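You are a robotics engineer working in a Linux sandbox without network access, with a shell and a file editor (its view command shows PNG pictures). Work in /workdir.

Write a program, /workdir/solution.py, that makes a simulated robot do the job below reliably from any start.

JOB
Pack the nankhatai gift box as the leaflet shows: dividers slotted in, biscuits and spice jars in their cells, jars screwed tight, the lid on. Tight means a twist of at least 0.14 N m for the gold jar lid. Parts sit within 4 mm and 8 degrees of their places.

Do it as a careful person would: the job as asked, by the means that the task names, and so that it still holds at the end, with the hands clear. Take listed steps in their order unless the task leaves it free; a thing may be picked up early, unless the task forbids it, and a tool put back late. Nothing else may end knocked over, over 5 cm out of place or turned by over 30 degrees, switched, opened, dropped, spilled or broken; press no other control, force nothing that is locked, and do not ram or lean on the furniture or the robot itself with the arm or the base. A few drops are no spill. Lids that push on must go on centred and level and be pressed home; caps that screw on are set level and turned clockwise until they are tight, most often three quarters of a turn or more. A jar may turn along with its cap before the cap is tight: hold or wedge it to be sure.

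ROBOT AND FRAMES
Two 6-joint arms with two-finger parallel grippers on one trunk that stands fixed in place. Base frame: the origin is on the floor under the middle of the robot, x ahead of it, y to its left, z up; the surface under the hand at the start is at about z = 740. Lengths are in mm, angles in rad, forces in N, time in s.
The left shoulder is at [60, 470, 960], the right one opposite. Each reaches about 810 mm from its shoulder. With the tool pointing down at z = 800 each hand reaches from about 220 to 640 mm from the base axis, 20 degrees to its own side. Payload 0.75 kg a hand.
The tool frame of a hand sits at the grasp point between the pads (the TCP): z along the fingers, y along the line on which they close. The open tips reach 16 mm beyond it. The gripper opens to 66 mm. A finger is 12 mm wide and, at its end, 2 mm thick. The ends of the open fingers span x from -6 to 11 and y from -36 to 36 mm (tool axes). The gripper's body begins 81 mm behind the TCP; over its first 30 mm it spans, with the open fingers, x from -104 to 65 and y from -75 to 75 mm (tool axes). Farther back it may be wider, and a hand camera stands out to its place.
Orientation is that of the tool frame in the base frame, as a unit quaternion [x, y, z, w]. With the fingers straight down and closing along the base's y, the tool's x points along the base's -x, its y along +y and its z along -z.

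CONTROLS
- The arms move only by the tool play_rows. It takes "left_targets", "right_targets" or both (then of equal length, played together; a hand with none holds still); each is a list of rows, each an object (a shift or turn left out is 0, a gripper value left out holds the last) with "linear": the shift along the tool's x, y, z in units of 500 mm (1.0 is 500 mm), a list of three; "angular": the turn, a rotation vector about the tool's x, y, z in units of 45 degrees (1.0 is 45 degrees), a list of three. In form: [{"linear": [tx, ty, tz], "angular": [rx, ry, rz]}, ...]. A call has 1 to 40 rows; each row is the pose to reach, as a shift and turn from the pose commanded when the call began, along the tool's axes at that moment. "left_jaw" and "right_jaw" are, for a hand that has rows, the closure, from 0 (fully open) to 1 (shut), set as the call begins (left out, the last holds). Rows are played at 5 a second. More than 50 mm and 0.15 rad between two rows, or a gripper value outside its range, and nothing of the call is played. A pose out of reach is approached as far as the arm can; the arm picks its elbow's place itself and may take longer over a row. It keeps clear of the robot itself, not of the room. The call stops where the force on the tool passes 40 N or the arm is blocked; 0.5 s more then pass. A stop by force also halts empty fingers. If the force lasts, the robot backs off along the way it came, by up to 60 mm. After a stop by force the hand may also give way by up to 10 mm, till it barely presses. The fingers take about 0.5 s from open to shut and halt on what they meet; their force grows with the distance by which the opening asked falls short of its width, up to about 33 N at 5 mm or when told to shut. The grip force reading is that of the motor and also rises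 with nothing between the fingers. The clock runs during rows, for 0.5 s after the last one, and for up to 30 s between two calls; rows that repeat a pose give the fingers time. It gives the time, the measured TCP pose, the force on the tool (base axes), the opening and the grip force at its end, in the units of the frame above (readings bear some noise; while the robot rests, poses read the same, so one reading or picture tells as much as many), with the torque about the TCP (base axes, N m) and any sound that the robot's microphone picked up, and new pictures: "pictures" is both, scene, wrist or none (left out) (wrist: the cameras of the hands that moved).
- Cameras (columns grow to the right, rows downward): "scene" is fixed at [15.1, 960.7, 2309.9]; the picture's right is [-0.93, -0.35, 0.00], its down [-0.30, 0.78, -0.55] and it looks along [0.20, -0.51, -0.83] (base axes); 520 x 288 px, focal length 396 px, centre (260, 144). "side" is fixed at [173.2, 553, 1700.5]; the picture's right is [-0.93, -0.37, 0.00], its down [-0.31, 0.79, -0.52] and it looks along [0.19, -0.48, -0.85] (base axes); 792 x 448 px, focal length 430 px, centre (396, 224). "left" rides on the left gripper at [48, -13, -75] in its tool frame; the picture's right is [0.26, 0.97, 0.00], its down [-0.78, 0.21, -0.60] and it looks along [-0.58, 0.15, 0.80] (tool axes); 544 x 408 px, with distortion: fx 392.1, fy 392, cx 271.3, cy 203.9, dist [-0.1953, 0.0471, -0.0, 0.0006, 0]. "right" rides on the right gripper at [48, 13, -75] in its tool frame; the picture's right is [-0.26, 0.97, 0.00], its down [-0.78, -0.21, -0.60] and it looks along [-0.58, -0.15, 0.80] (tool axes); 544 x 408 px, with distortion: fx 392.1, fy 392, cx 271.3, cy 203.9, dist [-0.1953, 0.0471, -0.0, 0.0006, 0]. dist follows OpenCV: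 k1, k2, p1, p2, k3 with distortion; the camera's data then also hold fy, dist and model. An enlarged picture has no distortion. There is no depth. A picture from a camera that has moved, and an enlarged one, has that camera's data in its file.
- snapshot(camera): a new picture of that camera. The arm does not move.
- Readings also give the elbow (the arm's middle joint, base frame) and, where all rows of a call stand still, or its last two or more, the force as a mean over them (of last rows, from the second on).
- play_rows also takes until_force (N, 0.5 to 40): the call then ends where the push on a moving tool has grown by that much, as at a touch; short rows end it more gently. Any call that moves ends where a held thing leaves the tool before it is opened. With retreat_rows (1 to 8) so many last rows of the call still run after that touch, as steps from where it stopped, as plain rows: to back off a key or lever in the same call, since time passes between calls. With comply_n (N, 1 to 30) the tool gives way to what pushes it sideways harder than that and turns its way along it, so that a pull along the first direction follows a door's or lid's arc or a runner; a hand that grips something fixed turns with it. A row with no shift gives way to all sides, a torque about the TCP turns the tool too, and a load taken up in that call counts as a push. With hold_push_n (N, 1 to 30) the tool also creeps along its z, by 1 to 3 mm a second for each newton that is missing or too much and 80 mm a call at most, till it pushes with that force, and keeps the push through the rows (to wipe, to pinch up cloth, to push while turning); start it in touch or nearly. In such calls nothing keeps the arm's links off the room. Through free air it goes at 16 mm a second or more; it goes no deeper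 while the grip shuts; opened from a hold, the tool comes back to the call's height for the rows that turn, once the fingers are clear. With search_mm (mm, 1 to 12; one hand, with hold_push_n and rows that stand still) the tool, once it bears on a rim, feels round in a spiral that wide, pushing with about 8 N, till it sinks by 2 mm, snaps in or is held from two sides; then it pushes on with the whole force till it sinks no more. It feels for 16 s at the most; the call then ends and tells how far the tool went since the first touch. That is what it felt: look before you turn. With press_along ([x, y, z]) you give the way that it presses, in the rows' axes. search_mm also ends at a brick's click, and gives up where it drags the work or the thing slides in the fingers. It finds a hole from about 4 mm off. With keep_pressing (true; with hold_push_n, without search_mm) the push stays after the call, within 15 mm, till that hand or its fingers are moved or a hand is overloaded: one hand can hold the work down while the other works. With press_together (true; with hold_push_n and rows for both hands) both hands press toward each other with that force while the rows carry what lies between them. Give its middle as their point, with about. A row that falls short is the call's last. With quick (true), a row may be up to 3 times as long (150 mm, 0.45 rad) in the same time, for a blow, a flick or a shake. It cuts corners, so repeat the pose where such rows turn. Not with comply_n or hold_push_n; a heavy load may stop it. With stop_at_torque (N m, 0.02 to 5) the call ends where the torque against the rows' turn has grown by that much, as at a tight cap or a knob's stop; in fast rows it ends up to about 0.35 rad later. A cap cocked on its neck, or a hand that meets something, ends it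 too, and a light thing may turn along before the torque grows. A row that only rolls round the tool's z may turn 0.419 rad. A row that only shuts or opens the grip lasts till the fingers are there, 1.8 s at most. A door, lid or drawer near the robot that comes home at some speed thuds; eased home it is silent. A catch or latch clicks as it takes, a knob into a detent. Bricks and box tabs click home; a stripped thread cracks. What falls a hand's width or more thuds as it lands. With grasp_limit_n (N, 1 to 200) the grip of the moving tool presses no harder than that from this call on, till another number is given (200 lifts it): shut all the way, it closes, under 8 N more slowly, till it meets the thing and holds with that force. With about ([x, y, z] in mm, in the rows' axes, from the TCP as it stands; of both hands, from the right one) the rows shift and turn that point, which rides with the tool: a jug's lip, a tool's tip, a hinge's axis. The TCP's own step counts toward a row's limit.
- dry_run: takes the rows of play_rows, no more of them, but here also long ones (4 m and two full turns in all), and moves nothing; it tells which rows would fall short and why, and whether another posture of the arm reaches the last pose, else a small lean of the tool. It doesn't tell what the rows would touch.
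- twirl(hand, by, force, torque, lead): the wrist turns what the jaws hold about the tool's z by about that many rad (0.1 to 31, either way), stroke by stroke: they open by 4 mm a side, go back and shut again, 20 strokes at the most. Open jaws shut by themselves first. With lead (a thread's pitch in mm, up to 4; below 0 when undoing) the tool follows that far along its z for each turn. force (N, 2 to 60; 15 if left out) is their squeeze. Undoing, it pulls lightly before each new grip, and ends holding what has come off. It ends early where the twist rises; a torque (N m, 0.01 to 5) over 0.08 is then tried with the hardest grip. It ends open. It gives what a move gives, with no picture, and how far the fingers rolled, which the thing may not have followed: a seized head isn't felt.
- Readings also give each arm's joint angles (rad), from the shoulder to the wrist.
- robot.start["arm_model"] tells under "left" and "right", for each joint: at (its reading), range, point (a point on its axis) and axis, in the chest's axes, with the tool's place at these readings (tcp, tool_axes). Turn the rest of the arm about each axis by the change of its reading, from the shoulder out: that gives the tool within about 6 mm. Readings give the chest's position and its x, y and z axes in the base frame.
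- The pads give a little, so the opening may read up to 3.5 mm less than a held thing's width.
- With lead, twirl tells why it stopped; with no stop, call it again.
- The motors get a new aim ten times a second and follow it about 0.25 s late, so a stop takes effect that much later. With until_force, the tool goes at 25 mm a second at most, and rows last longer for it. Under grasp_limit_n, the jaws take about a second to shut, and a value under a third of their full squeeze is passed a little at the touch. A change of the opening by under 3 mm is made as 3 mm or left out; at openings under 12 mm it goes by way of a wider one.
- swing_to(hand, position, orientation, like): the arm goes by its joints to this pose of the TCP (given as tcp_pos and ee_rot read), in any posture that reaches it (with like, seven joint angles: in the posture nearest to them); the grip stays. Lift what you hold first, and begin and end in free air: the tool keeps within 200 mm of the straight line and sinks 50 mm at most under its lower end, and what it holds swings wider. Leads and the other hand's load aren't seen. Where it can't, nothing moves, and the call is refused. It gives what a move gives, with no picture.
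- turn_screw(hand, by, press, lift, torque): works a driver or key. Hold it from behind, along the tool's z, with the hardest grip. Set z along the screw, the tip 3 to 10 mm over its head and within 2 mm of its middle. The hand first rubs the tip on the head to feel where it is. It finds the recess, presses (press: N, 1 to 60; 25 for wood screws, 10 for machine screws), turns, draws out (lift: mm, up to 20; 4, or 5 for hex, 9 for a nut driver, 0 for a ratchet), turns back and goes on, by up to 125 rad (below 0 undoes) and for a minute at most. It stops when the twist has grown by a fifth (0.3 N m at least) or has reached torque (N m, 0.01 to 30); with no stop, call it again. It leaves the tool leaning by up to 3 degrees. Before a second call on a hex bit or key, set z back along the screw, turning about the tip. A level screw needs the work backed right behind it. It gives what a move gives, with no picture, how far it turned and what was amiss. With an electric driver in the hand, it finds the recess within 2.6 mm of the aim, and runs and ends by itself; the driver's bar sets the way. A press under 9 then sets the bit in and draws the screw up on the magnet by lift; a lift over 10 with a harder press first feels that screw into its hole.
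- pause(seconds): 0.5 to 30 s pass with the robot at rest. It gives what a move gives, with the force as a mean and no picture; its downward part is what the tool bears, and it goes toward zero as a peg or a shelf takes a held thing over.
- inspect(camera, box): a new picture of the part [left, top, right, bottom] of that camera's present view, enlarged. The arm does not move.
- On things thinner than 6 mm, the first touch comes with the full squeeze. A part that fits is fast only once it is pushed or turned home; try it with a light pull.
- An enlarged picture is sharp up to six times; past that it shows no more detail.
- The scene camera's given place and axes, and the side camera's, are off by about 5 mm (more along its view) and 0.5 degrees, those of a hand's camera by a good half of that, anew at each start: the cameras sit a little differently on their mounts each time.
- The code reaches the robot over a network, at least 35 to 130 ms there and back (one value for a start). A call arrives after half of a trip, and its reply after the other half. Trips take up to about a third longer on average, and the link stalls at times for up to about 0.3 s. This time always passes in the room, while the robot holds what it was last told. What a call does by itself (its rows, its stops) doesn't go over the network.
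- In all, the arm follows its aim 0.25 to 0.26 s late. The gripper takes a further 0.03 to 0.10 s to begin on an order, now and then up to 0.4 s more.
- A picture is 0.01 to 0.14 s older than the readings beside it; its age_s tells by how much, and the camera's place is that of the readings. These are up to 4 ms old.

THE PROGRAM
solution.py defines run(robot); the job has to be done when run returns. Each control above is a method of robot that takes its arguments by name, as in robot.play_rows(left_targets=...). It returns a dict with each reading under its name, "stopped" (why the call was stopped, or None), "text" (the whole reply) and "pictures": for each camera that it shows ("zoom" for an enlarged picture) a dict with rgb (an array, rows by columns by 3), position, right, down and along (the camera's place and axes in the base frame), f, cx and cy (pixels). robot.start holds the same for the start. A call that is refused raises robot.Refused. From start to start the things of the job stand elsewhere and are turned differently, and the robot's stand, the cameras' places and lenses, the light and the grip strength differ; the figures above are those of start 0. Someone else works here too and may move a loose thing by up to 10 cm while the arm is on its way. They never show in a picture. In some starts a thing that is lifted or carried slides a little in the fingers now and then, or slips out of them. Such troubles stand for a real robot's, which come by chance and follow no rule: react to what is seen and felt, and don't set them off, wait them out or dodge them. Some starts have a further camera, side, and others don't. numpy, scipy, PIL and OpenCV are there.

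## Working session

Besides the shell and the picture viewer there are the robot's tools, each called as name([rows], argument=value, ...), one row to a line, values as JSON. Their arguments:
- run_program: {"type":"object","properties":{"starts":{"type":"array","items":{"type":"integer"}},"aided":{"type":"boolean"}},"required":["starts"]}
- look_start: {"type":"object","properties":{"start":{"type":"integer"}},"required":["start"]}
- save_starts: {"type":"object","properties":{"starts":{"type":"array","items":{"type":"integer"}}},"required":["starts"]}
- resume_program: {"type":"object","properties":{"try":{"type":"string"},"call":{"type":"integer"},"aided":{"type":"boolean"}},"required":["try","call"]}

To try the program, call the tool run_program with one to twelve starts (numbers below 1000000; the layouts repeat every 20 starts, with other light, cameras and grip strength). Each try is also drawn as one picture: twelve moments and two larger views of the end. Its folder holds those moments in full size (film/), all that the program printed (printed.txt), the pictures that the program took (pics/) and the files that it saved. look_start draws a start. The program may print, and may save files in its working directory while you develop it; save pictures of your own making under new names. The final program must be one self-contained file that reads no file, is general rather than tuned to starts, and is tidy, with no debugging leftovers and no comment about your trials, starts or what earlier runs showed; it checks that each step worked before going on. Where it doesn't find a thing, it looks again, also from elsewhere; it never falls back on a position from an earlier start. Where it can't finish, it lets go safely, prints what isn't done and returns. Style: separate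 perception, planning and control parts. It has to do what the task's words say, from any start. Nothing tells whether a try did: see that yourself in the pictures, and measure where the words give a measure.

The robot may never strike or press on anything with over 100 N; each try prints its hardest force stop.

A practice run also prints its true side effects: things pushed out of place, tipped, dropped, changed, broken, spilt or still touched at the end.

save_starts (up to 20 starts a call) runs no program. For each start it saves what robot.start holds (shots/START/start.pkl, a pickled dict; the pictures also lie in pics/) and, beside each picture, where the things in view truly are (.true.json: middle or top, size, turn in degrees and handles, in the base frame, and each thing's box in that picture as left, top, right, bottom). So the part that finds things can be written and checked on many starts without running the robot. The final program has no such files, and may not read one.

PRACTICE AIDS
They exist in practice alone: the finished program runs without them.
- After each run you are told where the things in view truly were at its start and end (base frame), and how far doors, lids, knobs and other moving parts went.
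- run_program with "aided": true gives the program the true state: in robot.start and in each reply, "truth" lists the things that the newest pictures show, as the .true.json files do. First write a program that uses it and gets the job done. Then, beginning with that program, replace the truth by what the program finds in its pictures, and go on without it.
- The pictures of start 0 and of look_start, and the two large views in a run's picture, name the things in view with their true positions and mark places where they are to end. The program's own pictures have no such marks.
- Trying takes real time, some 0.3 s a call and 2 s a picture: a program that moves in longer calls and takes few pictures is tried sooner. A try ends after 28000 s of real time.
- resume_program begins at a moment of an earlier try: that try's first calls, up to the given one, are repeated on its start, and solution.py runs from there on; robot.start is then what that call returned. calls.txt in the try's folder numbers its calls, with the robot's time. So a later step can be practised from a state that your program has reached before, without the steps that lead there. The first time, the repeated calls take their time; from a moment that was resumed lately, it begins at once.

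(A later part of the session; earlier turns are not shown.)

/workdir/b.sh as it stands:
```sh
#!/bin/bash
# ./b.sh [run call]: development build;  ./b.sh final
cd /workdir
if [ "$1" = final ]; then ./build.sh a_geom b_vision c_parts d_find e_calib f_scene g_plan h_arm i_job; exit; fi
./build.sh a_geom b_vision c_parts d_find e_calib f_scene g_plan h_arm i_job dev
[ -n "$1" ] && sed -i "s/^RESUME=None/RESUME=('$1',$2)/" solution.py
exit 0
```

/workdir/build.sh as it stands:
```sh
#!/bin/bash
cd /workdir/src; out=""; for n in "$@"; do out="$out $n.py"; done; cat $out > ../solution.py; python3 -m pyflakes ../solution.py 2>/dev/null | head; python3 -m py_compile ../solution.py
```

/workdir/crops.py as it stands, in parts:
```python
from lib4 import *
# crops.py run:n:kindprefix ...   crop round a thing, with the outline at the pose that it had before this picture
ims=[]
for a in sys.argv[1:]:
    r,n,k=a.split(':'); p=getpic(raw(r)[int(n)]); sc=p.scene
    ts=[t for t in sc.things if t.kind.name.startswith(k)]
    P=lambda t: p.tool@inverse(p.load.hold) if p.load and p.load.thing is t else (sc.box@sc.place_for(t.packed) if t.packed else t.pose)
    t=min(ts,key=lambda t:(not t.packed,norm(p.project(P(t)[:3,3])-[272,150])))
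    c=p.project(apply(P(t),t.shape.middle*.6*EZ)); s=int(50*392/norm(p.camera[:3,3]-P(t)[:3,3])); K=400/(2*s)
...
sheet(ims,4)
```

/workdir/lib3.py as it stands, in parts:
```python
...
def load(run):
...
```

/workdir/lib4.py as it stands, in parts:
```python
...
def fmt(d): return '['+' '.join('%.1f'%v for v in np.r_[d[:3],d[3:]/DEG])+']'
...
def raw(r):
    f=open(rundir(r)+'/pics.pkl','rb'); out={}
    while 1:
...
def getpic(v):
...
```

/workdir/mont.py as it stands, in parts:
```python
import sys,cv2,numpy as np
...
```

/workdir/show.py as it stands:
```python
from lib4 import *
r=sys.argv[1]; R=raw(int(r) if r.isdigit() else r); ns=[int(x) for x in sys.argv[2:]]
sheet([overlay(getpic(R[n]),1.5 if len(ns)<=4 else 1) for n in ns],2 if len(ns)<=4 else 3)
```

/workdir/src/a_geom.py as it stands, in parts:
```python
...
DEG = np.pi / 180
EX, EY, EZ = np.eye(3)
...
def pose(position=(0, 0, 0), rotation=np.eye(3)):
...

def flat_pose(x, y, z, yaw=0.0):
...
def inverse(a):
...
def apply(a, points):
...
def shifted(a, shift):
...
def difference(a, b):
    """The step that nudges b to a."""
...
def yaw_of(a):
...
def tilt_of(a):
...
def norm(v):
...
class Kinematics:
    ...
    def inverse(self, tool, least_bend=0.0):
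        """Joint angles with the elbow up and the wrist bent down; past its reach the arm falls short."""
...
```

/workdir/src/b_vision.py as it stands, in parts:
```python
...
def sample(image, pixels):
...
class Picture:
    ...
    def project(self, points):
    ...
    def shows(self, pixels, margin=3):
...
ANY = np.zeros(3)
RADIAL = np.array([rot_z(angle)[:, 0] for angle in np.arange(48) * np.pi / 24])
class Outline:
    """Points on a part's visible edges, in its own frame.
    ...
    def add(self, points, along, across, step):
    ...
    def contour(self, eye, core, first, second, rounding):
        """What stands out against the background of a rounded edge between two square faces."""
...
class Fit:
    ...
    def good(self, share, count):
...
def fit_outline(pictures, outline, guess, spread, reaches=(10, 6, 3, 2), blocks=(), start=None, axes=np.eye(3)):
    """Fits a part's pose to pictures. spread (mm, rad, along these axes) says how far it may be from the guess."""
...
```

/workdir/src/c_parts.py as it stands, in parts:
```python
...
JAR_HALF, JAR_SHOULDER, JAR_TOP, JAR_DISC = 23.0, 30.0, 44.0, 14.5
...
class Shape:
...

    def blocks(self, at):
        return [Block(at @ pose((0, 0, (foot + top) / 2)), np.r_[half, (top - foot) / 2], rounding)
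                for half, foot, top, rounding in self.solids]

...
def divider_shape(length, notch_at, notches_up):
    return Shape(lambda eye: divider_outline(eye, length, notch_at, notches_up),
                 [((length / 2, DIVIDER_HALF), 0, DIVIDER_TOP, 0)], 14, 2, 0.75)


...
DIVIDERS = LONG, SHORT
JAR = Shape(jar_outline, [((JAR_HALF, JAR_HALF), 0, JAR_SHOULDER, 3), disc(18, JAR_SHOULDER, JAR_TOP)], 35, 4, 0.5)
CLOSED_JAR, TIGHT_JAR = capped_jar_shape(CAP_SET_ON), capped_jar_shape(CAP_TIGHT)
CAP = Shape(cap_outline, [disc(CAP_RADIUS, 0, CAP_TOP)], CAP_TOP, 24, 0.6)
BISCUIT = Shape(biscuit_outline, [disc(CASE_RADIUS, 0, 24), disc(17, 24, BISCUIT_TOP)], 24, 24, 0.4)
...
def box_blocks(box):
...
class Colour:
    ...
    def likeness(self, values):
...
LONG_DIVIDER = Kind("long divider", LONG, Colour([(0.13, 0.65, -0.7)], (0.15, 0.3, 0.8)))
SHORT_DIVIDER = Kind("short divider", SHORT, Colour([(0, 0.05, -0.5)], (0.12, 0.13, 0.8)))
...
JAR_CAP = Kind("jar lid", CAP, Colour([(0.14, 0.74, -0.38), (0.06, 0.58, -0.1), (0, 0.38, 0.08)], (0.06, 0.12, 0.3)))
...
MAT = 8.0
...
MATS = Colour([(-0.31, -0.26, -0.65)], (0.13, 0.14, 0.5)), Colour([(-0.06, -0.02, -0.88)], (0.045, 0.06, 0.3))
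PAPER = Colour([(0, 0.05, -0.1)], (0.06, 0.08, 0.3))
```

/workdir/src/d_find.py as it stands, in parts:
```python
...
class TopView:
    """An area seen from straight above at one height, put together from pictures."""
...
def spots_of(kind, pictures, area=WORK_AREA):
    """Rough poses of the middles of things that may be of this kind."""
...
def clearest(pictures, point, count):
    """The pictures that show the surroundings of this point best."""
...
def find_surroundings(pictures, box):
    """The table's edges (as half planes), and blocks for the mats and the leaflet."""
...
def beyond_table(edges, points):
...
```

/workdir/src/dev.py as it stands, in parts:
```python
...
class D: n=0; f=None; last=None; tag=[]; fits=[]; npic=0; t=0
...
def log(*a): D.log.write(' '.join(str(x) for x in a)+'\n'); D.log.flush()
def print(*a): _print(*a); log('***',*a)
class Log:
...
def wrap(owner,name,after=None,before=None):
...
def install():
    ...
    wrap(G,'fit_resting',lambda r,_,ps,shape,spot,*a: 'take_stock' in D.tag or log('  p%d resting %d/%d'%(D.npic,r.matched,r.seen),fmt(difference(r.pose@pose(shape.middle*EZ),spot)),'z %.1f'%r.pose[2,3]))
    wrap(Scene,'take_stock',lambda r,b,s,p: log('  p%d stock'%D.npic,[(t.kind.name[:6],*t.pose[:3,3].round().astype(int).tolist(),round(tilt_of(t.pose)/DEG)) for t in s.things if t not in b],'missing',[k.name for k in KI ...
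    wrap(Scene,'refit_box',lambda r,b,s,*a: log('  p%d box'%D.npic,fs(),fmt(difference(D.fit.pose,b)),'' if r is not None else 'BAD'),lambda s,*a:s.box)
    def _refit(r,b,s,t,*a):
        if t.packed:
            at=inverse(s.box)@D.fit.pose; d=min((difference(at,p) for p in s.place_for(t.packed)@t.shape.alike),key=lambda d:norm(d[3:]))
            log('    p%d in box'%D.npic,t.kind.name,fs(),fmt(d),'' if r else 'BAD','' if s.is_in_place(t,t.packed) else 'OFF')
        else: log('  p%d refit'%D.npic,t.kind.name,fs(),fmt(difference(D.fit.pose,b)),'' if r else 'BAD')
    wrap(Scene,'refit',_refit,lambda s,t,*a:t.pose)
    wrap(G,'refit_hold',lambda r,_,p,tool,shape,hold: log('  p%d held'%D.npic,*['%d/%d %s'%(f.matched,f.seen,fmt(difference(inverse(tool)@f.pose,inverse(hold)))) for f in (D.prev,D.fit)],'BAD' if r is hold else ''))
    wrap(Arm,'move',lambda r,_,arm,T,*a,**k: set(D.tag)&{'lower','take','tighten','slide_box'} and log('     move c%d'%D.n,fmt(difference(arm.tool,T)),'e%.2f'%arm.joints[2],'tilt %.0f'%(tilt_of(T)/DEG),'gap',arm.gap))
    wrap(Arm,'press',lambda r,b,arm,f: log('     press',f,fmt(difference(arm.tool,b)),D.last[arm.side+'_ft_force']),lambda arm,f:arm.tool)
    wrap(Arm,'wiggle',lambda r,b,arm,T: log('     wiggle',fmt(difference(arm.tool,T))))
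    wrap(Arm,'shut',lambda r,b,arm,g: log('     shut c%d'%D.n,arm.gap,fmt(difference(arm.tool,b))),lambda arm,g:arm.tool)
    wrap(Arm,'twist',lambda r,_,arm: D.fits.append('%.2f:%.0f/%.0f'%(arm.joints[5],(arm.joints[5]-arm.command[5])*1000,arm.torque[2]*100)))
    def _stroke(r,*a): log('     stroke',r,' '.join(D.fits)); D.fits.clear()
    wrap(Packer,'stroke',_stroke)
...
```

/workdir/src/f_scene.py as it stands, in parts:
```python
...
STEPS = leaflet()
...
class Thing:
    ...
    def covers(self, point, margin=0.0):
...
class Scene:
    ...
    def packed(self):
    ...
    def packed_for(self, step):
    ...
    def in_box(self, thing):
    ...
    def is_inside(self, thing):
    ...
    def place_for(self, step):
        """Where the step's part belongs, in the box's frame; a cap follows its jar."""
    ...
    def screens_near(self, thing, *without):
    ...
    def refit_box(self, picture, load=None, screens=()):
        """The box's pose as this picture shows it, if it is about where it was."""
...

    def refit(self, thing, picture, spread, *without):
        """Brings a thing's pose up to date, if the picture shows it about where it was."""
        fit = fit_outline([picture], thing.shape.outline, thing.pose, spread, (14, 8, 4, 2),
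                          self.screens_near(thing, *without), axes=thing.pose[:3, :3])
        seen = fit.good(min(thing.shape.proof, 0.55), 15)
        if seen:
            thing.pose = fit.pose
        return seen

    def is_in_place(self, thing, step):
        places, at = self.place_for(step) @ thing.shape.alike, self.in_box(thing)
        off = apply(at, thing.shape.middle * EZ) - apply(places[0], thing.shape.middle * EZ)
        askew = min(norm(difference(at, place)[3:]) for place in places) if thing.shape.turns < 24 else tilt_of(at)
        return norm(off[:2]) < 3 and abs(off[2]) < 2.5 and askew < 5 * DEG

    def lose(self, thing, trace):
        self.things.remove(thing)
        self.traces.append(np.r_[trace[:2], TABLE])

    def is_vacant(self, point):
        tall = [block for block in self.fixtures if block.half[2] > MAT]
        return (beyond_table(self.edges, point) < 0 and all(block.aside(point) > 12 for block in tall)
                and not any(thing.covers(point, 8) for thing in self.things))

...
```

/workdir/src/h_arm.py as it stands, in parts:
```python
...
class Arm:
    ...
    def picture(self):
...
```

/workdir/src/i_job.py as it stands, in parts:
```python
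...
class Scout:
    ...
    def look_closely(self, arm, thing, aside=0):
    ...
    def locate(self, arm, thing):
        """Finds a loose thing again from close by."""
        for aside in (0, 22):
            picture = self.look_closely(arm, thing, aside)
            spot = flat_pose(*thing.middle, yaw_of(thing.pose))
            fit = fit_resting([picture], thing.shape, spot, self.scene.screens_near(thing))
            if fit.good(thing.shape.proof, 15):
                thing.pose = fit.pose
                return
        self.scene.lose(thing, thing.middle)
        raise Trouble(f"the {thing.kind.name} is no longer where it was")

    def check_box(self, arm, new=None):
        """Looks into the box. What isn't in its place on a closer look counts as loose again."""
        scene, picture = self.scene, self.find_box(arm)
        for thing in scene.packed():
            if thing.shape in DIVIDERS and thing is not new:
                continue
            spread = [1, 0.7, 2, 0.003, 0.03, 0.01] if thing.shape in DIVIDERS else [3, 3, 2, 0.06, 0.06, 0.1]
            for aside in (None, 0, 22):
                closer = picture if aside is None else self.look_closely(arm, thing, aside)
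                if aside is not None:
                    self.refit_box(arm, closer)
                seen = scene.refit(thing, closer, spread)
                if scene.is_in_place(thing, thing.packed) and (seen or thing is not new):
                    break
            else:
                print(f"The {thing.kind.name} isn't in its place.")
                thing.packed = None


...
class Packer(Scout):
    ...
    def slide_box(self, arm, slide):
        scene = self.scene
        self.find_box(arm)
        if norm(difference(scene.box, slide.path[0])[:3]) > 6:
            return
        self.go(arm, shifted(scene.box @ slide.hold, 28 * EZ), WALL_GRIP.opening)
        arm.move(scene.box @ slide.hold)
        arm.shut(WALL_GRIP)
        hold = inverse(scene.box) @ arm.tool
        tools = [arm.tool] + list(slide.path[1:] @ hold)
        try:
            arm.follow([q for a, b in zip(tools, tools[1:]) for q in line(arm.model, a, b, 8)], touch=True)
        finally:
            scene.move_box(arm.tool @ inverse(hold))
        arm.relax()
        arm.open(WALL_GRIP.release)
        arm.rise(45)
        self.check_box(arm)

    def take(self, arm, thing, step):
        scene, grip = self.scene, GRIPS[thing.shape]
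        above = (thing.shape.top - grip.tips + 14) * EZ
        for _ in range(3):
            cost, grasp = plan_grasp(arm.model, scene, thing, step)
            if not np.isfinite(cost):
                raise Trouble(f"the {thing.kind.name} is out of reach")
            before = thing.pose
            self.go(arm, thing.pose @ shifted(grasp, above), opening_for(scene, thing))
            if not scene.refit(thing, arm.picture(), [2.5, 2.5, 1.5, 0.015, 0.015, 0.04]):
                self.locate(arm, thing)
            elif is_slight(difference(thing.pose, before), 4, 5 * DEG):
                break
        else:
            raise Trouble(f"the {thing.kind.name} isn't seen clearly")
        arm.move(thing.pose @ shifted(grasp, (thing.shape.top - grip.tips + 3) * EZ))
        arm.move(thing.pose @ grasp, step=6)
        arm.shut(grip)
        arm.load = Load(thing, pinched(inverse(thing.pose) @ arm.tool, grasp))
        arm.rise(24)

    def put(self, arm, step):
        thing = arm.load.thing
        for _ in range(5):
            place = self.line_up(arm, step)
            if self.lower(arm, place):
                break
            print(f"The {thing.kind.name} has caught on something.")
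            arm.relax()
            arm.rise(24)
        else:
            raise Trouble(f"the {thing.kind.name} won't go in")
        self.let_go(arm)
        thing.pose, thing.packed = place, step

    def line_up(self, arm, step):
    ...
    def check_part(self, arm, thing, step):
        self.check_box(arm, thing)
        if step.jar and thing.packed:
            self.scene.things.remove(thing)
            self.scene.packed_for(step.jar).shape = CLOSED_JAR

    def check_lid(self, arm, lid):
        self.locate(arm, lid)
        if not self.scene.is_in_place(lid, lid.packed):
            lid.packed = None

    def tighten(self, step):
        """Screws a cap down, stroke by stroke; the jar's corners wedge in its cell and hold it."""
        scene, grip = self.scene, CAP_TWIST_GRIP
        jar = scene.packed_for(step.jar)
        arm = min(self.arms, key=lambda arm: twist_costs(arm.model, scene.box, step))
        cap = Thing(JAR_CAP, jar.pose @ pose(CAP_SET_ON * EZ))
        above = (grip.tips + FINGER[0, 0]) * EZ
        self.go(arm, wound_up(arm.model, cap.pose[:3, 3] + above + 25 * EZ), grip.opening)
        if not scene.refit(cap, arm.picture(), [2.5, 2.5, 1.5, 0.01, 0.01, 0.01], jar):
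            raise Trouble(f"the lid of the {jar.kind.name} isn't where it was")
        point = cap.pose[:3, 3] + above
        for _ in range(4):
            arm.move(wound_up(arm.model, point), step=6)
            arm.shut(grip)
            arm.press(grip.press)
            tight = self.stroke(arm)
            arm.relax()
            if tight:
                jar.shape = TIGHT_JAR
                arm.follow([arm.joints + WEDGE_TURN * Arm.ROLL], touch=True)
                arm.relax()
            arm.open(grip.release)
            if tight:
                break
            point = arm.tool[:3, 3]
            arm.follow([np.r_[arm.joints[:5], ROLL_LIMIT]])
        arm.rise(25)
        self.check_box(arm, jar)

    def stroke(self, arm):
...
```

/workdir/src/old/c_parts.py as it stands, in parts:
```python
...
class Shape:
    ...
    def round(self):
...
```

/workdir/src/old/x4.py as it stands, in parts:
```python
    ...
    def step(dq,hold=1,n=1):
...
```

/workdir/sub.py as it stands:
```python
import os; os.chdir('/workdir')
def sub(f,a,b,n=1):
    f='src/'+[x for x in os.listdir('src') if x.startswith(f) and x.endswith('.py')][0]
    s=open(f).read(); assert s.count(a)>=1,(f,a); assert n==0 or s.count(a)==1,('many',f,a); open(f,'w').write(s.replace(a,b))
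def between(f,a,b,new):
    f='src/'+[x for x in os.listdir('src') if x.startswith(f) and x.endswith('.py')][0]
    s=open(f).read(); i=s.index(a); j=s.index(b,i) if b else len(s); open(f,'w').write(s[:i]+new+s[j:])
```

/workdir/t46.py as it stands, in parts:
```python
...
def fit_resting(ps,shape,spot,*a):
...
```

```bash
cd /workdir; cat > e3.py <<'E'
from sub import *
between('c_',"JAR_HALF, JAR_SHOULDER","def jar_outline",'''JAR_HALF, JAR_SHOULDER, JAR_TOP, JAR_DISC = 23.0, 30.0, 44.0, 14.5
FILL_HALF, FILL_TOP, FILL_ROUNDING = 20.6, 28.0, 2.5


def filling_outline(eye, neck_radius, neck_heights):
    """The spice that fills a jar's body, where the neck doesn't hide it and the glass doesn't bend the view."""
    out = Outline()
    half, high = FILL_HALF - FILL_ROUNDING, FILL_TOP - FILL_ROUNDING
    for normal in RADIAL[::12]:
        along = np.cross(EZ, normal)
        top = half * normal + np.outer(np.arange(-15, 16, 3), along) + high * EZ
        passing = [norm((top + FILL_ROUNDING * normal + (eye - top) * (z - high) / (eye[2] - high))[:, :2])
                   for z in neck_heights]
        out.contour(eye, top[np.min(passing, 0) > neck_radius + 1], normal, EZ, FILL_ROUNDING)
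        if 0 < eye @ normal - half < 0.4 * (eye[2] - high):
            out.add(top + 3.7 * normal + FILL_ROUNDING * EZ, along, normal, ANY)
        if norm(eye[:2]) > 0.4 * eye[2]:
            corner = half * (normal + along) + np.outer(np.linspace(12, high - 1, 5), EZ)
            out.contour(eye, corner, normal, along, FILL_ROUNDING)
    return out


''')
E
python3 e3.py; cat > t48.py <<'E'
from lib4 import *
for d in sorted(glob.glob('runs/030_*')):
    r=d[5:]; R=raw(r); print(r)
    for n,v in R.items():
        if not any(k in v[1] for k in('check_box','take','look_closely')): continue
        p=getpic(v); sc=p.scene
        if 'check_box' in v[1] and sc.refit_box(p) is None: continue
        for t in sc.things:
            if t.shape is not JAR or (p.load and p.load.thing is t): continue
            if t.packed:
                if 'check_box' not in v[1] or len(sys.argv)>1: continue
                g=sc.box@flat_pose(*t.packed.place[:3,3])
                f=fit_outline([p],jar_outline,g,[3,3,.3,.003,.003,.1],(14,8,4,2),sc.screens_near(t))
                print('  ',n,t.kind.name[:4],f.matched,f.seen,fmt(difference(inverse(sc.box)@f.pose,inverse(sc.box)@g)))
            elif len(sys.argv)>1 and norm(p.camera[:3,3]-t.pose[:3,3])<240 and not sc.is_inside(t) and norm(p.project(t.middle)-[272,110])<90:
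                f=fit_resting([p],JAR,flat_pose(*t.middle,yaw_of(t.pose)),sc.screens_near(t))
                print('  ',n,v[1],t.kind.name[:4],f.matched,f.seen,f.pose[:3,3],round(tilt_of(f.pose)/DEG,1))
E
python3 t48.py | head -64; python3 t48.py 1; grep -A3 "STEP" runs/030_start66/dev.txt | tail -8 | cut -c1-120
```

```text
030_start60
   65 pist 61 91 [-0.5 -1.9 0.0 0.0 0.0 -1.4]
   66 pist 77 92 [-0.4 -1.8 0.1 0.1 0.0 -0.4]
   67 pist 70 94 [-0.5 -2.3 -0.1 -0.0 0.0 -1.4]
   71 saff 83 90 [-0.3 0.5 0.0 0.0 0.0 -0.6]
   76 saff 79 91 [-0.3 0.6 0.0 0.0 0.0 -0.5]
   81 saff 77 91 [-0.2 0.6 0.0 0.0 0.0 -0.5]
   81 clov 65 96 [-0.6 0.4 0.1 0.0 -0.0 1.2]
   82 saff 0 0 [0.0 0.0 0.0 0.0 0.0 0.0]
   82 clov 75 92 [0.3 0.4 -0.0 -0.1 -0.0 0.6]
   83 saff 0 0 [0.0 0.0 0.0 0.0 0.0 0.0]
   83 clov 34 82 [1.1 -0.1 0.1 0.0 0.0 0.6]
   87 saff 82 90 [-0.3 0.5 0.0 0.0 0.0 -0.6]
030_start62
   63 saff 75 92 [1.0 -0.5 0.0 0.0 -0.0 0.4]
   67 pist 73 90 [0.8 0.3 0.0 -0.0 -0.0 -1.9]
   67 saff 72 92 [1.1 -0.6 0.0 0.0 -0.0 0.2]
   68 pist 72 92 [0.1 0.6 0.2 -0.0 -0.0 0.2]
   68 saff 39 39 [0.1 -0.8 -0.0 -0.0 0.0 -0.1]
   69 pist 62 94 [0.7 0.9 -0.1 0.1 -0.0 0.4]
   69 saff 35 46 [1.1 -0.2 -0.0 0.0 -0.1 -0.9]
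   73 saff 73 92 [1.1 -0.7 0.0 0.0 -0.0 0.1]
   73 clov 46 95 [-2.7 -2.5 0.0 -0.0 -0.0 0.3]
   74 saff 0 0 [0.0 0.0 0.0 0.0 0.0 0.0]
   74 clov 38 92 [-2.8 -3.3 0.1 -0.0 -0.0 0.7]
   75 saff 0 0 [0.0 0.0 0.0 0.0 0.0 0.0]
   75 clov 37 82 [-1.6 2.1 0.1 -0.0 -0.0 -6.9]
   82 saff 72 92 [1.0 -0.6 0.0 0.0 -0.0 -0.2]
   85 saff 70 92 [1.1 -0.7 0.0 0.0 -0.0 -0.2]
030_start63
   64 pist 65 91 [2.4 2.3 0.1 -0.0 0.0 0.8]
   69 saff 80 92 [0.9 0.4 0.0 0.0 0.0 -0.5]
   69 pist 63 91 [2.5 2.3 0.1 0.0 0.0 0.5]
   73 saff 79 92 [0.9 0.4 0.0 0.0 0.0 -0.4]
   73 pist 65 92 [2.4 2.3 0.1 0.0 0.0 0.8]
   73 clov 70 96 [2.5 -1.5 0.0 -0.0 -0.0 1.3]
   74 saff 40 50 [1.1 0.4 0.0 0.0 -0.0 1.2]
   74 pist 59 92 [2.4 2.0 0.1 0.0 -0.0 1.7]
   74 clov 30 80 [2.1 1.3 0.0 0.0 -0.0 -0.3]
   75 saff 0 0 [0.0 0.0 0.0 0.0 0.0 0.0]
   75 pist 42 48 [2.3 2.6 0.0 0.0 0.0 0.8]
   75 clov 60 84 [2.6 -1.5 0.1 -0.0 0.0 2.0]
   79 saff 16 16 [1.0 -0.5 -0.0 0.0 0.0 0.5]
   79 pist 61 92 [2.4 2.3 0.1 0.0 0.0 0.9]
   79 clov 65 96 [2.7 -1.4 0.0 -0.0 -0.0 1.7]
   80 saff 15 15 [1.0 1.5 0.0 -0.0 0.0 -0.2]
   80 pist 51 67 [2.6 2.1 0.0 0.0 -0.0 -0.3]
   80 clov 11 11 [4.2 2.0 0.0 -0.0 0.0 0.1]
   81 saff 25 25 [0.2 2.6 -0.0 -0.0 -0.0 0.5]
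   81 pist 55 74 [2.3 2.1 0.1 -0.0 0.0 -2.7]
   81 clov 15 29 [1.0 1.0 0.0 0.0 -0.0 -5.5]
   82 saff 5 5 [1.9 0.0 -0.0 0.0 0.0 0.5]
   82 pist 63 92 [2.4 2.0 0.1 0.0 -0.0 1.0]
   82 clov 32 67 [2.0 2.0 -0.0 -0.0 -0.0 -0.4]
   86 saff 16 17 [-1.2 -0.4 0.0 0.0 -0.0 0.7]
   86 pist 64 92 [2.4 2.3 0.1 0.0 0.0 0.5]
   86 clov 71 96 [2.5 -1.5 0.0 -0.0 -0.0 1.3]
   87 saff 9 9 [-0.6 -0.0 0.0 0.0 -0.0 0.4]
   87 pist 60 92 [2.4 2.0 0.1 0.0 -0.0 0.4]
   87 clov 57 81 [2.6 -1.4 0.1 0.0 0.0 0.9]
   88 saff 14 15 [-0.8 4.7 0.0 -0.0 -0.0 0.0]
   88 pist 76 82 [2.2 2.2 0.0 0.0 0.0 1.5]
   88 clov 57 71 [2.5 -1.4 0.1 0.0 0.0 -1.9]
   92 pist 63 91 [-0.1 3.2 0.1 -0.0 0.0 0.3]
030_start60
   62 do/locate/look_closely pist 76 92 [424.5 250.6 751. ] 0.1
   63 do/take pist 76 85 [423.9 251.2 750. ] 0.1
   68 do/locate/look_closely saff 84 92 [410.7 374.1 748.9] 0.1
   69 do/take saff 72 85 [410.2 374.3 749.7] 0.1
   72 do/locate/look_closely clov 63 92 [518.  475.4 739.8] 0.1
   73 do/take clov 8 92 [533.6 467.  746.4] 27.9
   74 do/take/locate/look_closely clov 11 90 [528.  471.6 743.8] 11.0
   75 do/take/locate/look_closely clov 16 79 [529.5 475.5 745. ] 13.7
   78 do/locate/look_closely clov 61 92 [572.1 476.  740.5] 0.1
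   79 do/take clov 61 85 [571.3 476.1 741.6] 0.1
030_start62
   60 do/locate/look_closely saff 89 92 [310.  452.2 741. ] 0.0
   61 do/take saff 72 84 [309.3 452.  741.7] 0.1
   64 do/locate/look_closely pist 80 92 [430.2 213.6 750.6] 0.0
   65 do/take pist 68 86 [429.7 214.1 749.9] 0.1
   70 do/locate/look_closely clov 68 92 [409.5 290.5 752.6] 0.0
   71 do/take clov 78 86 [408.9 290.7 749.3] 0.1
030_start63
   60 do/locate/look_closely pist 87 92 [411.9 170.  750.6] 0.1
   61 do/take pist 72 85 [411.5 169.6 750. ] 0.0
   65 do/locate/look_closely saff 86 92 [421.2 257.6 750.6] 0.1
   66 do/take saff 70 84 [421.  258.1 749.8] 0.0
   70 do/locate/look_closely clov 87 92 [463.  407.9 741.6] 0.0
   71 do/take clov 69 89 [463.  408.4 741.4] 0.1
030_start65
   60 do/locate/look_closely pist 85 92 [443.3 270.2 750.6] 0.1
   61 do/take pist 69 85 [443.  270.3 749.7] 0.1
   65 do/locate/look_closely saff 87 92 [418.  347.3 749.8] 0.1
   66 do/take saff 76 84 [417.5 347.4 749.5] 0.1
   69 do/locate/look_closely clov 75 92 [328.3 354.1 748.9] 0.0
   70 do/take clov 77 84 [328.4 354.  749.8] 0.1
030_start66
030_start69
   78 do/locate/look_closely saff 90 92 [376.9 358.  749. ] 0.1
   79 do/take saff 76 84 [375.9 358.  749.2] 0.1
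   82 do/locate/look_closely pist 89 92 [387.3 190.7 749.8] 0.1
   83 do/take pist 68 86 [386.3 190.7 749.1] 0.1
   87 do/locate/look_closely clov 66 92 [418.8 447.6 750.3] 10.1
   88 do/take clov 77 92 [419.9 445.3 743.9] 13.9
   89 do/take clov 79 88 [419.6 446.9 744.1] 12.0
  locate left short divider [599.6 298.  748.3]
  p64 resting 74/102 [0.2 -0.0 0.3 -0.0 0.0 0.1] z 748.5
  p65 resting 66/93 [0.1 0.2 0.7 0.0 0.0 0.1] z 749.0
--
STEP 2 short divider in its place call 199 t 343 real 661
  locate left short divider [599.4 297.9 748.3]
  p68 resting 75/102 [0.5 0.2 0.2 0.0 0.0 0.0] z 748.5
  p69 resting 65/93 [0.3 -0.1 0.5 -0.0 0.0 -0.0] z 748.8
```

```bash
cd /workdir; python3 crops.py 030_start62:73:cl 030_start62:74:cl 030_start62:75:cl 030_start63:74:cl 030_start63:75:cl 030_start65:74:cl 030_start65:75:cl 030_start63:88:pi; cp v/o.png v/o2.png; python3 show.py 030_start66 64 65
```

```text
(no output)
```

View /workdir/v/o2.png

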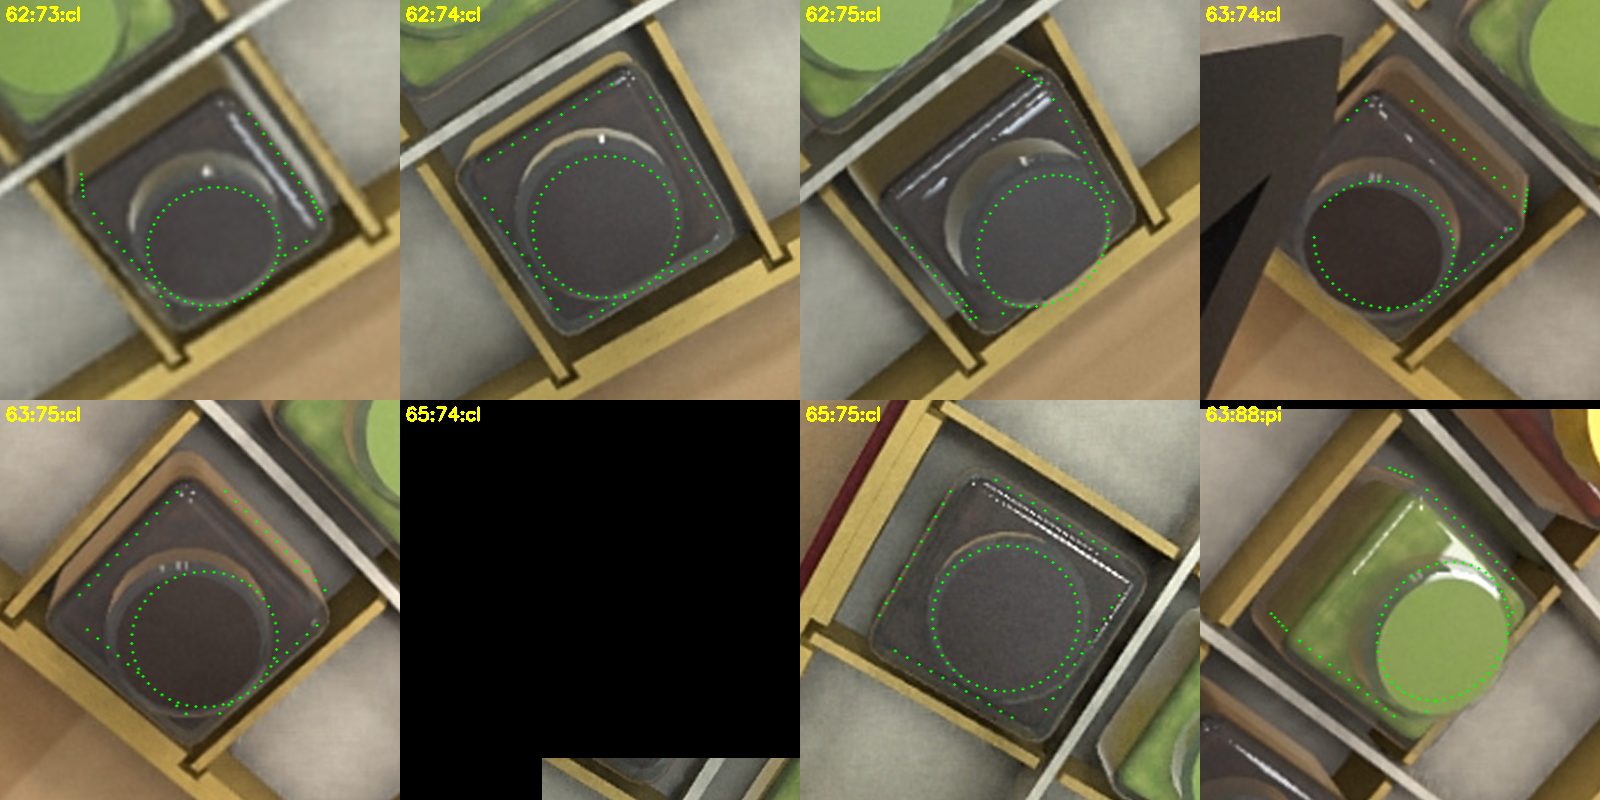

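View /workdir/v/o.png

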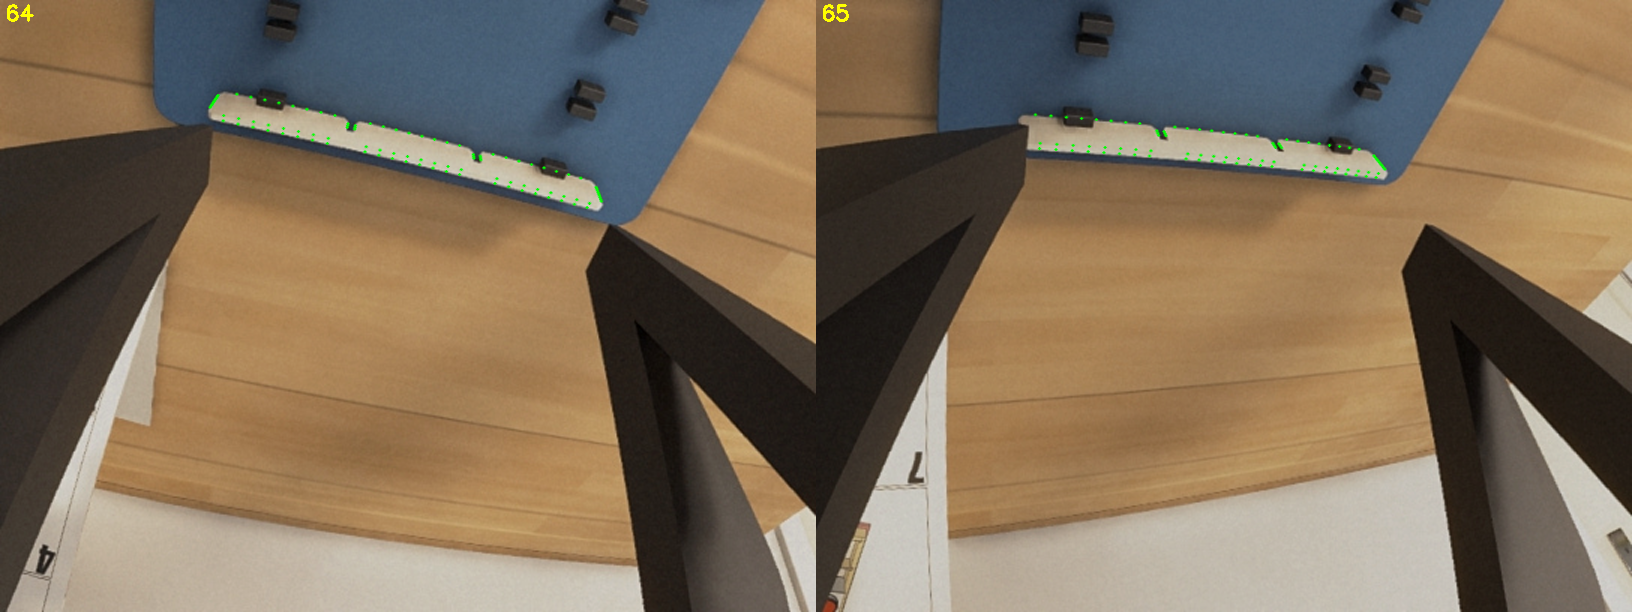

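```bash
cd /workdir; cat > e4.py <<'E'
from sub import *
between('f_',"    def refit(self","    def lose(",'''    def refit(self, thing, picture, spread, *without):
        """Brings a thing's pose up to date if the picture shows it clearly, and gives the fit."""
        near, far = (fit_outline([picture], thing.shape.outline, thing.pose, spread, reaches,
                                 self.screens_near(thing, *without), axes=thing.pose[:3, :3])
                     for reaches in ((4, 2), (14, 8, 4, 2)))
        fit = far if far.merit > 1.25 * near.merit else near
        if thing.shape.is_clear(fit):
            thing.pose = fit.pose
        return fit

    def is_in_place(self, thing):
        """An open jar and its loose lid have more play, for the jar is set right when it is screwed tight."""
        places, at = self.place_for(thing.packed) @ thing.shape.alike, self.in_box(thing)
        off = apply(at, thing.shape.middle * EZ) - apply(places[0], thing.shape.middle * EZ)
        askew = min(norm(difference(at, place)[3:]) for place in places) if thing.shape.turns < 24 else tilt_of(at)
        play = 2.2 if thing.shape in (JAR, CAP, CLOSED_JAR) else 1
        return norm(off[:2]) < 3.3 * play and abs(off[2]) < 3 and askew < 6 * DEG * play

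''')
sub('c_','''    def blocks(self, at):''','''    def is_clear(self, fit):
        return fit.good(min(self.proof, 0.55), 15)

    def blocks(self, at):''')
sub('c_',"14, 2, 0.75)","14, 2, 0.62)")
sub('i_',"if fit.good(thing.shape.proof, 15):","if thing.shape.is_clear(fit):")
between('i_',"            spread = [1, 0.7, 2,","                    break\n            else:\n                print",'''            spread = [1, 0.7, 2, 0.003, 0.03, 0.01] if thing.shape in DIVIDERS else [1.5, 1.5, 0.1, 1e-3, 1e-3, 0.04]
            for aside in (None, 0, 18):
                closer = picture if aside is None else self.look_closely(arm, thing, aside)
                if aside is not None:
                    self.refit_box(arm, closer)
                is_there = scene.refit(thing, closer, spread).good(0.3, 10) or thing is not new
                if is_there and scene.is_in_place(thing):
''')
sub('i_',"if not scene.refit(thing, arm.picture(), [2.5, 2.5, 1.5, 0.015, 0.015, 0.04]):","if not thing.shape.is_clear(scene.refit(thing, arm.picture(), [2.5, 2.5, 1.5, 0.015, 0.015, 0.04])):")
sub('i_',"if not scene.refit(cap, arm.picture(), [2.5, 2.5, 1.5, 0.01, 0.01, 0.01], jar):","if not CAP.is_clear(scene.refit(cap, arm.picture(), [2.5, 2.5, 1.5, 0.01, 0.01, 0.01], jar)):")
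sub('i_',"        thing.pose, thing.packed = place, step\n","        thing.pose, thing.packed = flat_pose(*thing.pose[:2, 3], place[2, 3], yaw_of(thing.pose)), step\n")
sub('i_',"""            self.scene.things.remove(thing)
            self.scene.packed_for(step.jar).shape = CLOSED_JAR
""","""            jar = self.scene.packed_for(step.jar)
            jar.shape, jar.pose = CLOSED_JAR, shifted(jar.pose, (thing.pose - jar.pose)[:3, 3] * [1, 1, 0])
            self.scene.things.remove(thing)
""")
sub('i_',"self.scene.is_in_place(lid, lid.packed)","self.scene.is_in_place(lid)")
between('dev',"    def _refit(r,b","    wrap(Scene,'refit',",'''    def _refit(r,b,s,t,*a):
        f='%d/%d'%(r.matched,r.seen); bad='' if t.shape.is_clear(r) else 'BAD'
        if t.packed:
            at=inverse(s.box)@r.pose; d=min((difference(at,p) for p in s.place_for(t.packed)@t.shape.alike),key=lambda d:norm(d[3:]))
            log('    p%d in box'%D.npic,t.kind.name,f,fmt(d),'moved',(r.pose-b)[:2,3],bad,'' if s.is_in_place(t) else 'OFF')
        else: log('  p%d refit'%D.npic,t.kind.name,f,fmt(difference(r.pose,b)),bad)
''')
E
python3 e4.py; cat > t49.py <<'E'
from lib4 import *
import lib4
# shares on empty cells
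out={JAR:[],BISCUIT:[],CAP:[]}
for d in sorted(glob.glob('runs/030_*')):
    R=raw(d[5:])
    for n,v in list(R.items()):
        if not v[1].endswith('check_box/find_box'): continue
        p=getpic(v); sc=p.scene
        if sc.refit_box(p) is None or len([t for t in sc.packed() if t.shape in DIVIDERS])<4: continue
        for st in STEPS[4:10]+STEPS[13:15]:
            if sc.packed_for(st) or any(t.covers((sc.box@st.place)[:3,3]) for t in sc.things if t.shape is not JAR or not st.jar): continue
            t=Thing(st.kind,sc.box@sc.place_for(st)); f=sc.refit(t,p,[1.5,1.5,.1,1e-3,1e-3,.04]); out[t.shape].append(round(f.share,2))
for k,v in out.items(): print(len(v),sorted(v)[::-1][:14])
E
python3 t49.py
cat > t50.py <<'E'
from lib4 import *
import lib4
SC={}
_pk=TopView.peaks
def pk(self,scores,yaws,least,apart):
    r=_pk(self,scores,yaws,least,apart); s=np.nan_to_num(scores,nan=-9).max(0)
    for P in r: i=np.unravel_index(norm(self.points-P[:3,3]).argmin(),s.shape); SC[id(P)]=s[i]
    return r
TopView.peaks=pk
for d in sorted(glob.glob('runs/029_*')+glob.glob('runs/030_*')):
    R=raw(d[5:]); ps=[getpic(v) for n,v in R.items() if 'survey' in v[1]][:18]
    sc=ps[-1].scene; sc.things=[]; sc.edges,sc.fixtures=find_surroundings(ps,sc.box); o=[]
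    for k in (LONG_DIVIDER,SHORT_DIVIDER):
        for s in [s for s in spots_of(k,ps) if sc.is_vacant(s[:3,3])][:5]:
            f=fit_resting(clearest(ps,s[:3,3],4),k.shape,s)
            if f.share>.55: o.append('%s %.2f %.2f %s'%(k.name[0],SC[id(s)],f.share,s[:2,3]))
    print(d[5:],' | '.join(o))
E
python3 t50.py
```

```text
31 [0.37, 0.36, 0.36, 0.35, 0.34, 0.34, 0.33, 0.33, 0.32, 0.31, 0.29, 0.29, 0.29, 0.28]
70 [0.18, 0.17, 0.17, 0.17, 0.16, 0.16, 0.16, 0.16, 0.16, 0.16, 0.16, 0.15, 0.15, 0.15]
98 [1.0, 1.0, 0.86, 0.75, 0.74, 0.65, 0.61, 0.6, 0.6, 0.6, 0.6, 0.59, 0.59, 0.58]
029_start40 l 0.81 0.90 [520. 302.] | l 0.81 0.90 [480. 302.] | l 0.55 0.66 [518.  42.] | l 0.51 0.61 [414. 118.] | s 0.87 0.89 [560. 302.] | s 0.77 0.90 [602. 302.]
029_start42 l 0.74 0.94 [520. 302.] | l 0.73 0.96 [480. 302.] | l 0.56 0.61 [618.  38.] | l 0.53 0.62 [428.  48.] | s 0.93 0.94 [560. 302.] | s 0.83 0.95 [602. 302.]
029_start43 l 0.77 0.89 [526. 248.] | l 0.75 0.90 [486. 248.] | l 0.57 0.60 [426. -22.] | l 0.55 0.63 [602. -40.] | s 0.95 0.90 [566. 248.] | s 0.88 0.91 [606. 248.]
029_start45 l 0.66 0.97 [532. 346.] | l 0.63 0.93 [492. 346.] | l 0.54 0.57 [518. -12.] | s 0.85 0.95 [574. 344.] | s 0.80 0.93 [614. 344.]
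029_start46 l 0.81 0.92 [524. 296.] | l 0.78 0.95 [482. 296.] | l 0.55 0.57 [506. 136.] | l 0.54 0.66 [582.  36.] | s 0.74 0.93 [562. 298.] | s 0.73 0.94 [606. 296.]
029_start49 l 0.69 0.94 [510. 306.] | l 0.66 0.80 [470. 306.] | l 0.58 0.56 [576.  32.] | s 0.90 0.97 [550. 306.] | s 0.78 0.94 [592. 308.] | s 0.61 0.73 [592. 270.]
030_start60 l 0.77 0.93 [480. 302.] | l 0.77 0.96 [520. 302.] | l 0.56 0.64 [516.  44.] | s 0.93 0.97 [560. 302.] | s 0.83 0.96 [602. 302.]
030_start62 l 0.75 0.94 [520. 302.] | l 0.75 0.93 [480. 302.] | l 0.57 0.62 [620.  36.] | l 0.57 0.64 [430.  48.] | s 0.91 0.98 [560. 302.] | s 0.82 0.96 [602. 302.]
030_start63 l 0.78 0.97 [524. 248.] | l 0.77 0.97 [484. 248.] | l 0.58 0.62 [426. -22.] | l 0.56 0.63 [602. -40.] | s 0.93 0.97 [566. 248.] | s 0.85 0.96 [606. 248.] | s 0.56 0.61 [584. -38.]
030_start65 l 0.66 0.91 [532. 344.] | l 0.65 0.92 [492. 346.] | l 0.56 0.59 [404.  48.] | l 0.55 0.58 [588. 100.] | l 0.55 0.57 [516. -12.] | s 0.89 0.97 [572. 344.] | s 0.82 0.96 [614. 344.]
030_start66 l 0.82 0.92 [524. 298.] | l 0.78 0.89 [482. 298.] | l 0.55 0.56 [506. 136.] | l 0.55 0.67 [582.  34.] | s 0.74 0.85 [562. 296.] | s 0.63 0.87 [606. 296.]
030_start69 l 0.68 0.94 [510. 304.] | l 0.65 0.65 [468. 306.] | l 0.59 0.70 [576.  32.] | s 0.88 0.89 [550. 306.] | s 0.78 0.89 [590. 306.]
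```

```bash
cd /workdir; cat > t49.py <<'E'
from lib4 import *
import collections
np.set_printoptions(precision=2)
out=collections.defaultdict(list)
for d in sorted(glob.glob('runs/030_*')):
    R=raw(d[5:])
    for n,v in list(R.items()):
        if 'check_box' not in v[1]: continue
        p=getpic(v); sc=p.scene
        if sc.refit_box(p) is None or len([t for t in sc.packed() if t.shape in DIVIDERS])<4: continue
        for st in STEPS[4:10]+STEPS[13:19]:
            t=sc.packed_for(st); there=t is not None
            if not there and any(t.covers((sc.box@st.place)[:3,3]) for t in sc.things if t.shape is not JAR or not st.jar): continue
            t=t or Thing(st.kind,sc.box@sc.place_for(st))
            px=p.project(apply(t.pose,t.shape.top*EZ+8*RADIAL))
            if not p.shows(px).all(): continue
            c=np.median(sample(p.tones,px[None])[0],0); k=JAR_CAP if t.shape in(CLOSED_JAR,) else t.kind
            out[k.name,there].append((round(float(np.sqrt(-2*np.log(k.colour.likeness(c)+1e-30))),1),c))
for k,v in sorted(out.items()): v.sort(key=lambda x:x[0],reverse=k[1]); print(k,len(v),[x[0] for x in v[:8]],v[0][1])
E
python3 t49.py
```

```text
('cardamom biscuit', False) 92 [1.8, 2.5, 2.5, 2.8, 2.8, 3.3, 3.5, 4.4] [ 0.13  0.57 -0.77]
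('clove jar', False) 21 [1.5, 1.8, 1.8, 1.8, 1.9, 1.9, 1.9, 1.9] [ 0.02  0.12 -0.56]
('clove jar', True) 30 [1.7, 1.7, 1.7, 1.6, 1.5, 1.5, 1.5, 1.4] [ 0.12  0.08 -1.51]
('cocoa biscuit', False) 79 [2.9, 3.1, 3.6, 3.9, 4.0, 4.1, 4.1, 4.1] [ 0.1   0.33 -0.92]
('jar lid', False) 144 [1.7, 2.4, 2.5, 2.5, 2.6, 2.6, 2.6, 2.6] [ 0.16  0.64 -0.8 ]
('jar lid', True) 12 [1.5, 1.3, 1.1, 1.1, 1.0, 0.9, 0.8, 0.8] [ 0.16  0.81 -0.78]
('pistachio jar', False) 7 [3.0, 3.0, 3.1, 3.1, 3.1, 3.1, 3.1] [ 0.    0.1  -0.25]
('pistachio jar', True) 34 [3.6, 3.4, 3.2, 1.0, 0.7, 0.6, 0.6, 0.6] [ 0.16  0.8  -0.76]
('rose biscuit', False) 102 [2.2, 2.2, 2.2, 2.2, 2.2, 2.2, 2.2, 2.2] [ 0.01  0.1  -0.23]
('saffron jar', False) 9 [4.2, 4.2, 4.3, 4.3, 4.3, 4.3, 4.3, 4.3] [ 0.01  0.1  -0.34]
('saffron jar', True) 27 [3.7, 3.6, 3.6, 3.5, 1.2, 1.2, 1.2, 1.1] [ 0.19  0.84 -0.64]
```

```bash
cd /workdir; cat > e5.py <<'E'
from sub import *
sub('c_',"PAPER = Colour([(0, 0.05, -0.1)], (0.06, 0.08, 0.3))","PAPER = Colour([(0, 0.05, -0.1)], (0.06, 0.08, 0.3))\nEMPTY_CELL = Colour([(0, 0.1, -0.3)], (0.06, 0.08, 0.3))")
sub('f_',"    def is_in_place(self, thing):",'''    def shows(self, picture, thing):
        """Whether the picture shows a packed thing's colour, and not that of what lies under it."""
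        pixels = picture.project(apply(thing.pose, thing.shape.top * EZ + 8 * RADIAL))
        seen = np.median(sample(picture.tones, pixels[None])[0], 0)
        under = thing.packed.jar.kind.colour if thing.packed.jar else EMPTY_CELL
        return picture.shows(pixels).all() and thing.kind.colour.likeness(seen) > under.likeness(seen)

    def is_in_place(self, thing):''')
sub('i_',"""                is_there = scene.refit(thing, closer, spread).good(0.3, 10) or thing is not new
                if is_there and scene.is_in_place(thing):
""","""                fit = scene.refit(thing, closer, spread)
                is_there = thing.shape.is_clear(fit) if thing.shape in DIVIDERS else scene.shows(closer, thing)
                if (is_there or thing is not new) and scene.is_in_place(thing):
""")
sub('i_',"        self.check_box(arm, jar)\n","        self.check_box(arm)\n")
sub('f_',"""        tall = [block for block in self.fixtures if block.half[2] > MAT]
        return (beyond_table(self.edges, point) < 0 and all(block.aside(point) > 12 for block in tall)
""","""        tall = [block for block in self.fixtures if block.half[2] > MAT] + box_blocks(self.box)[1:]
        return (beyond_table(self.edges, point) < 0 and all(block.aside(point) > 10 for block in tall)
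""")
E
python3 e5.py; ./b.sh
```

```text
(no output)
```

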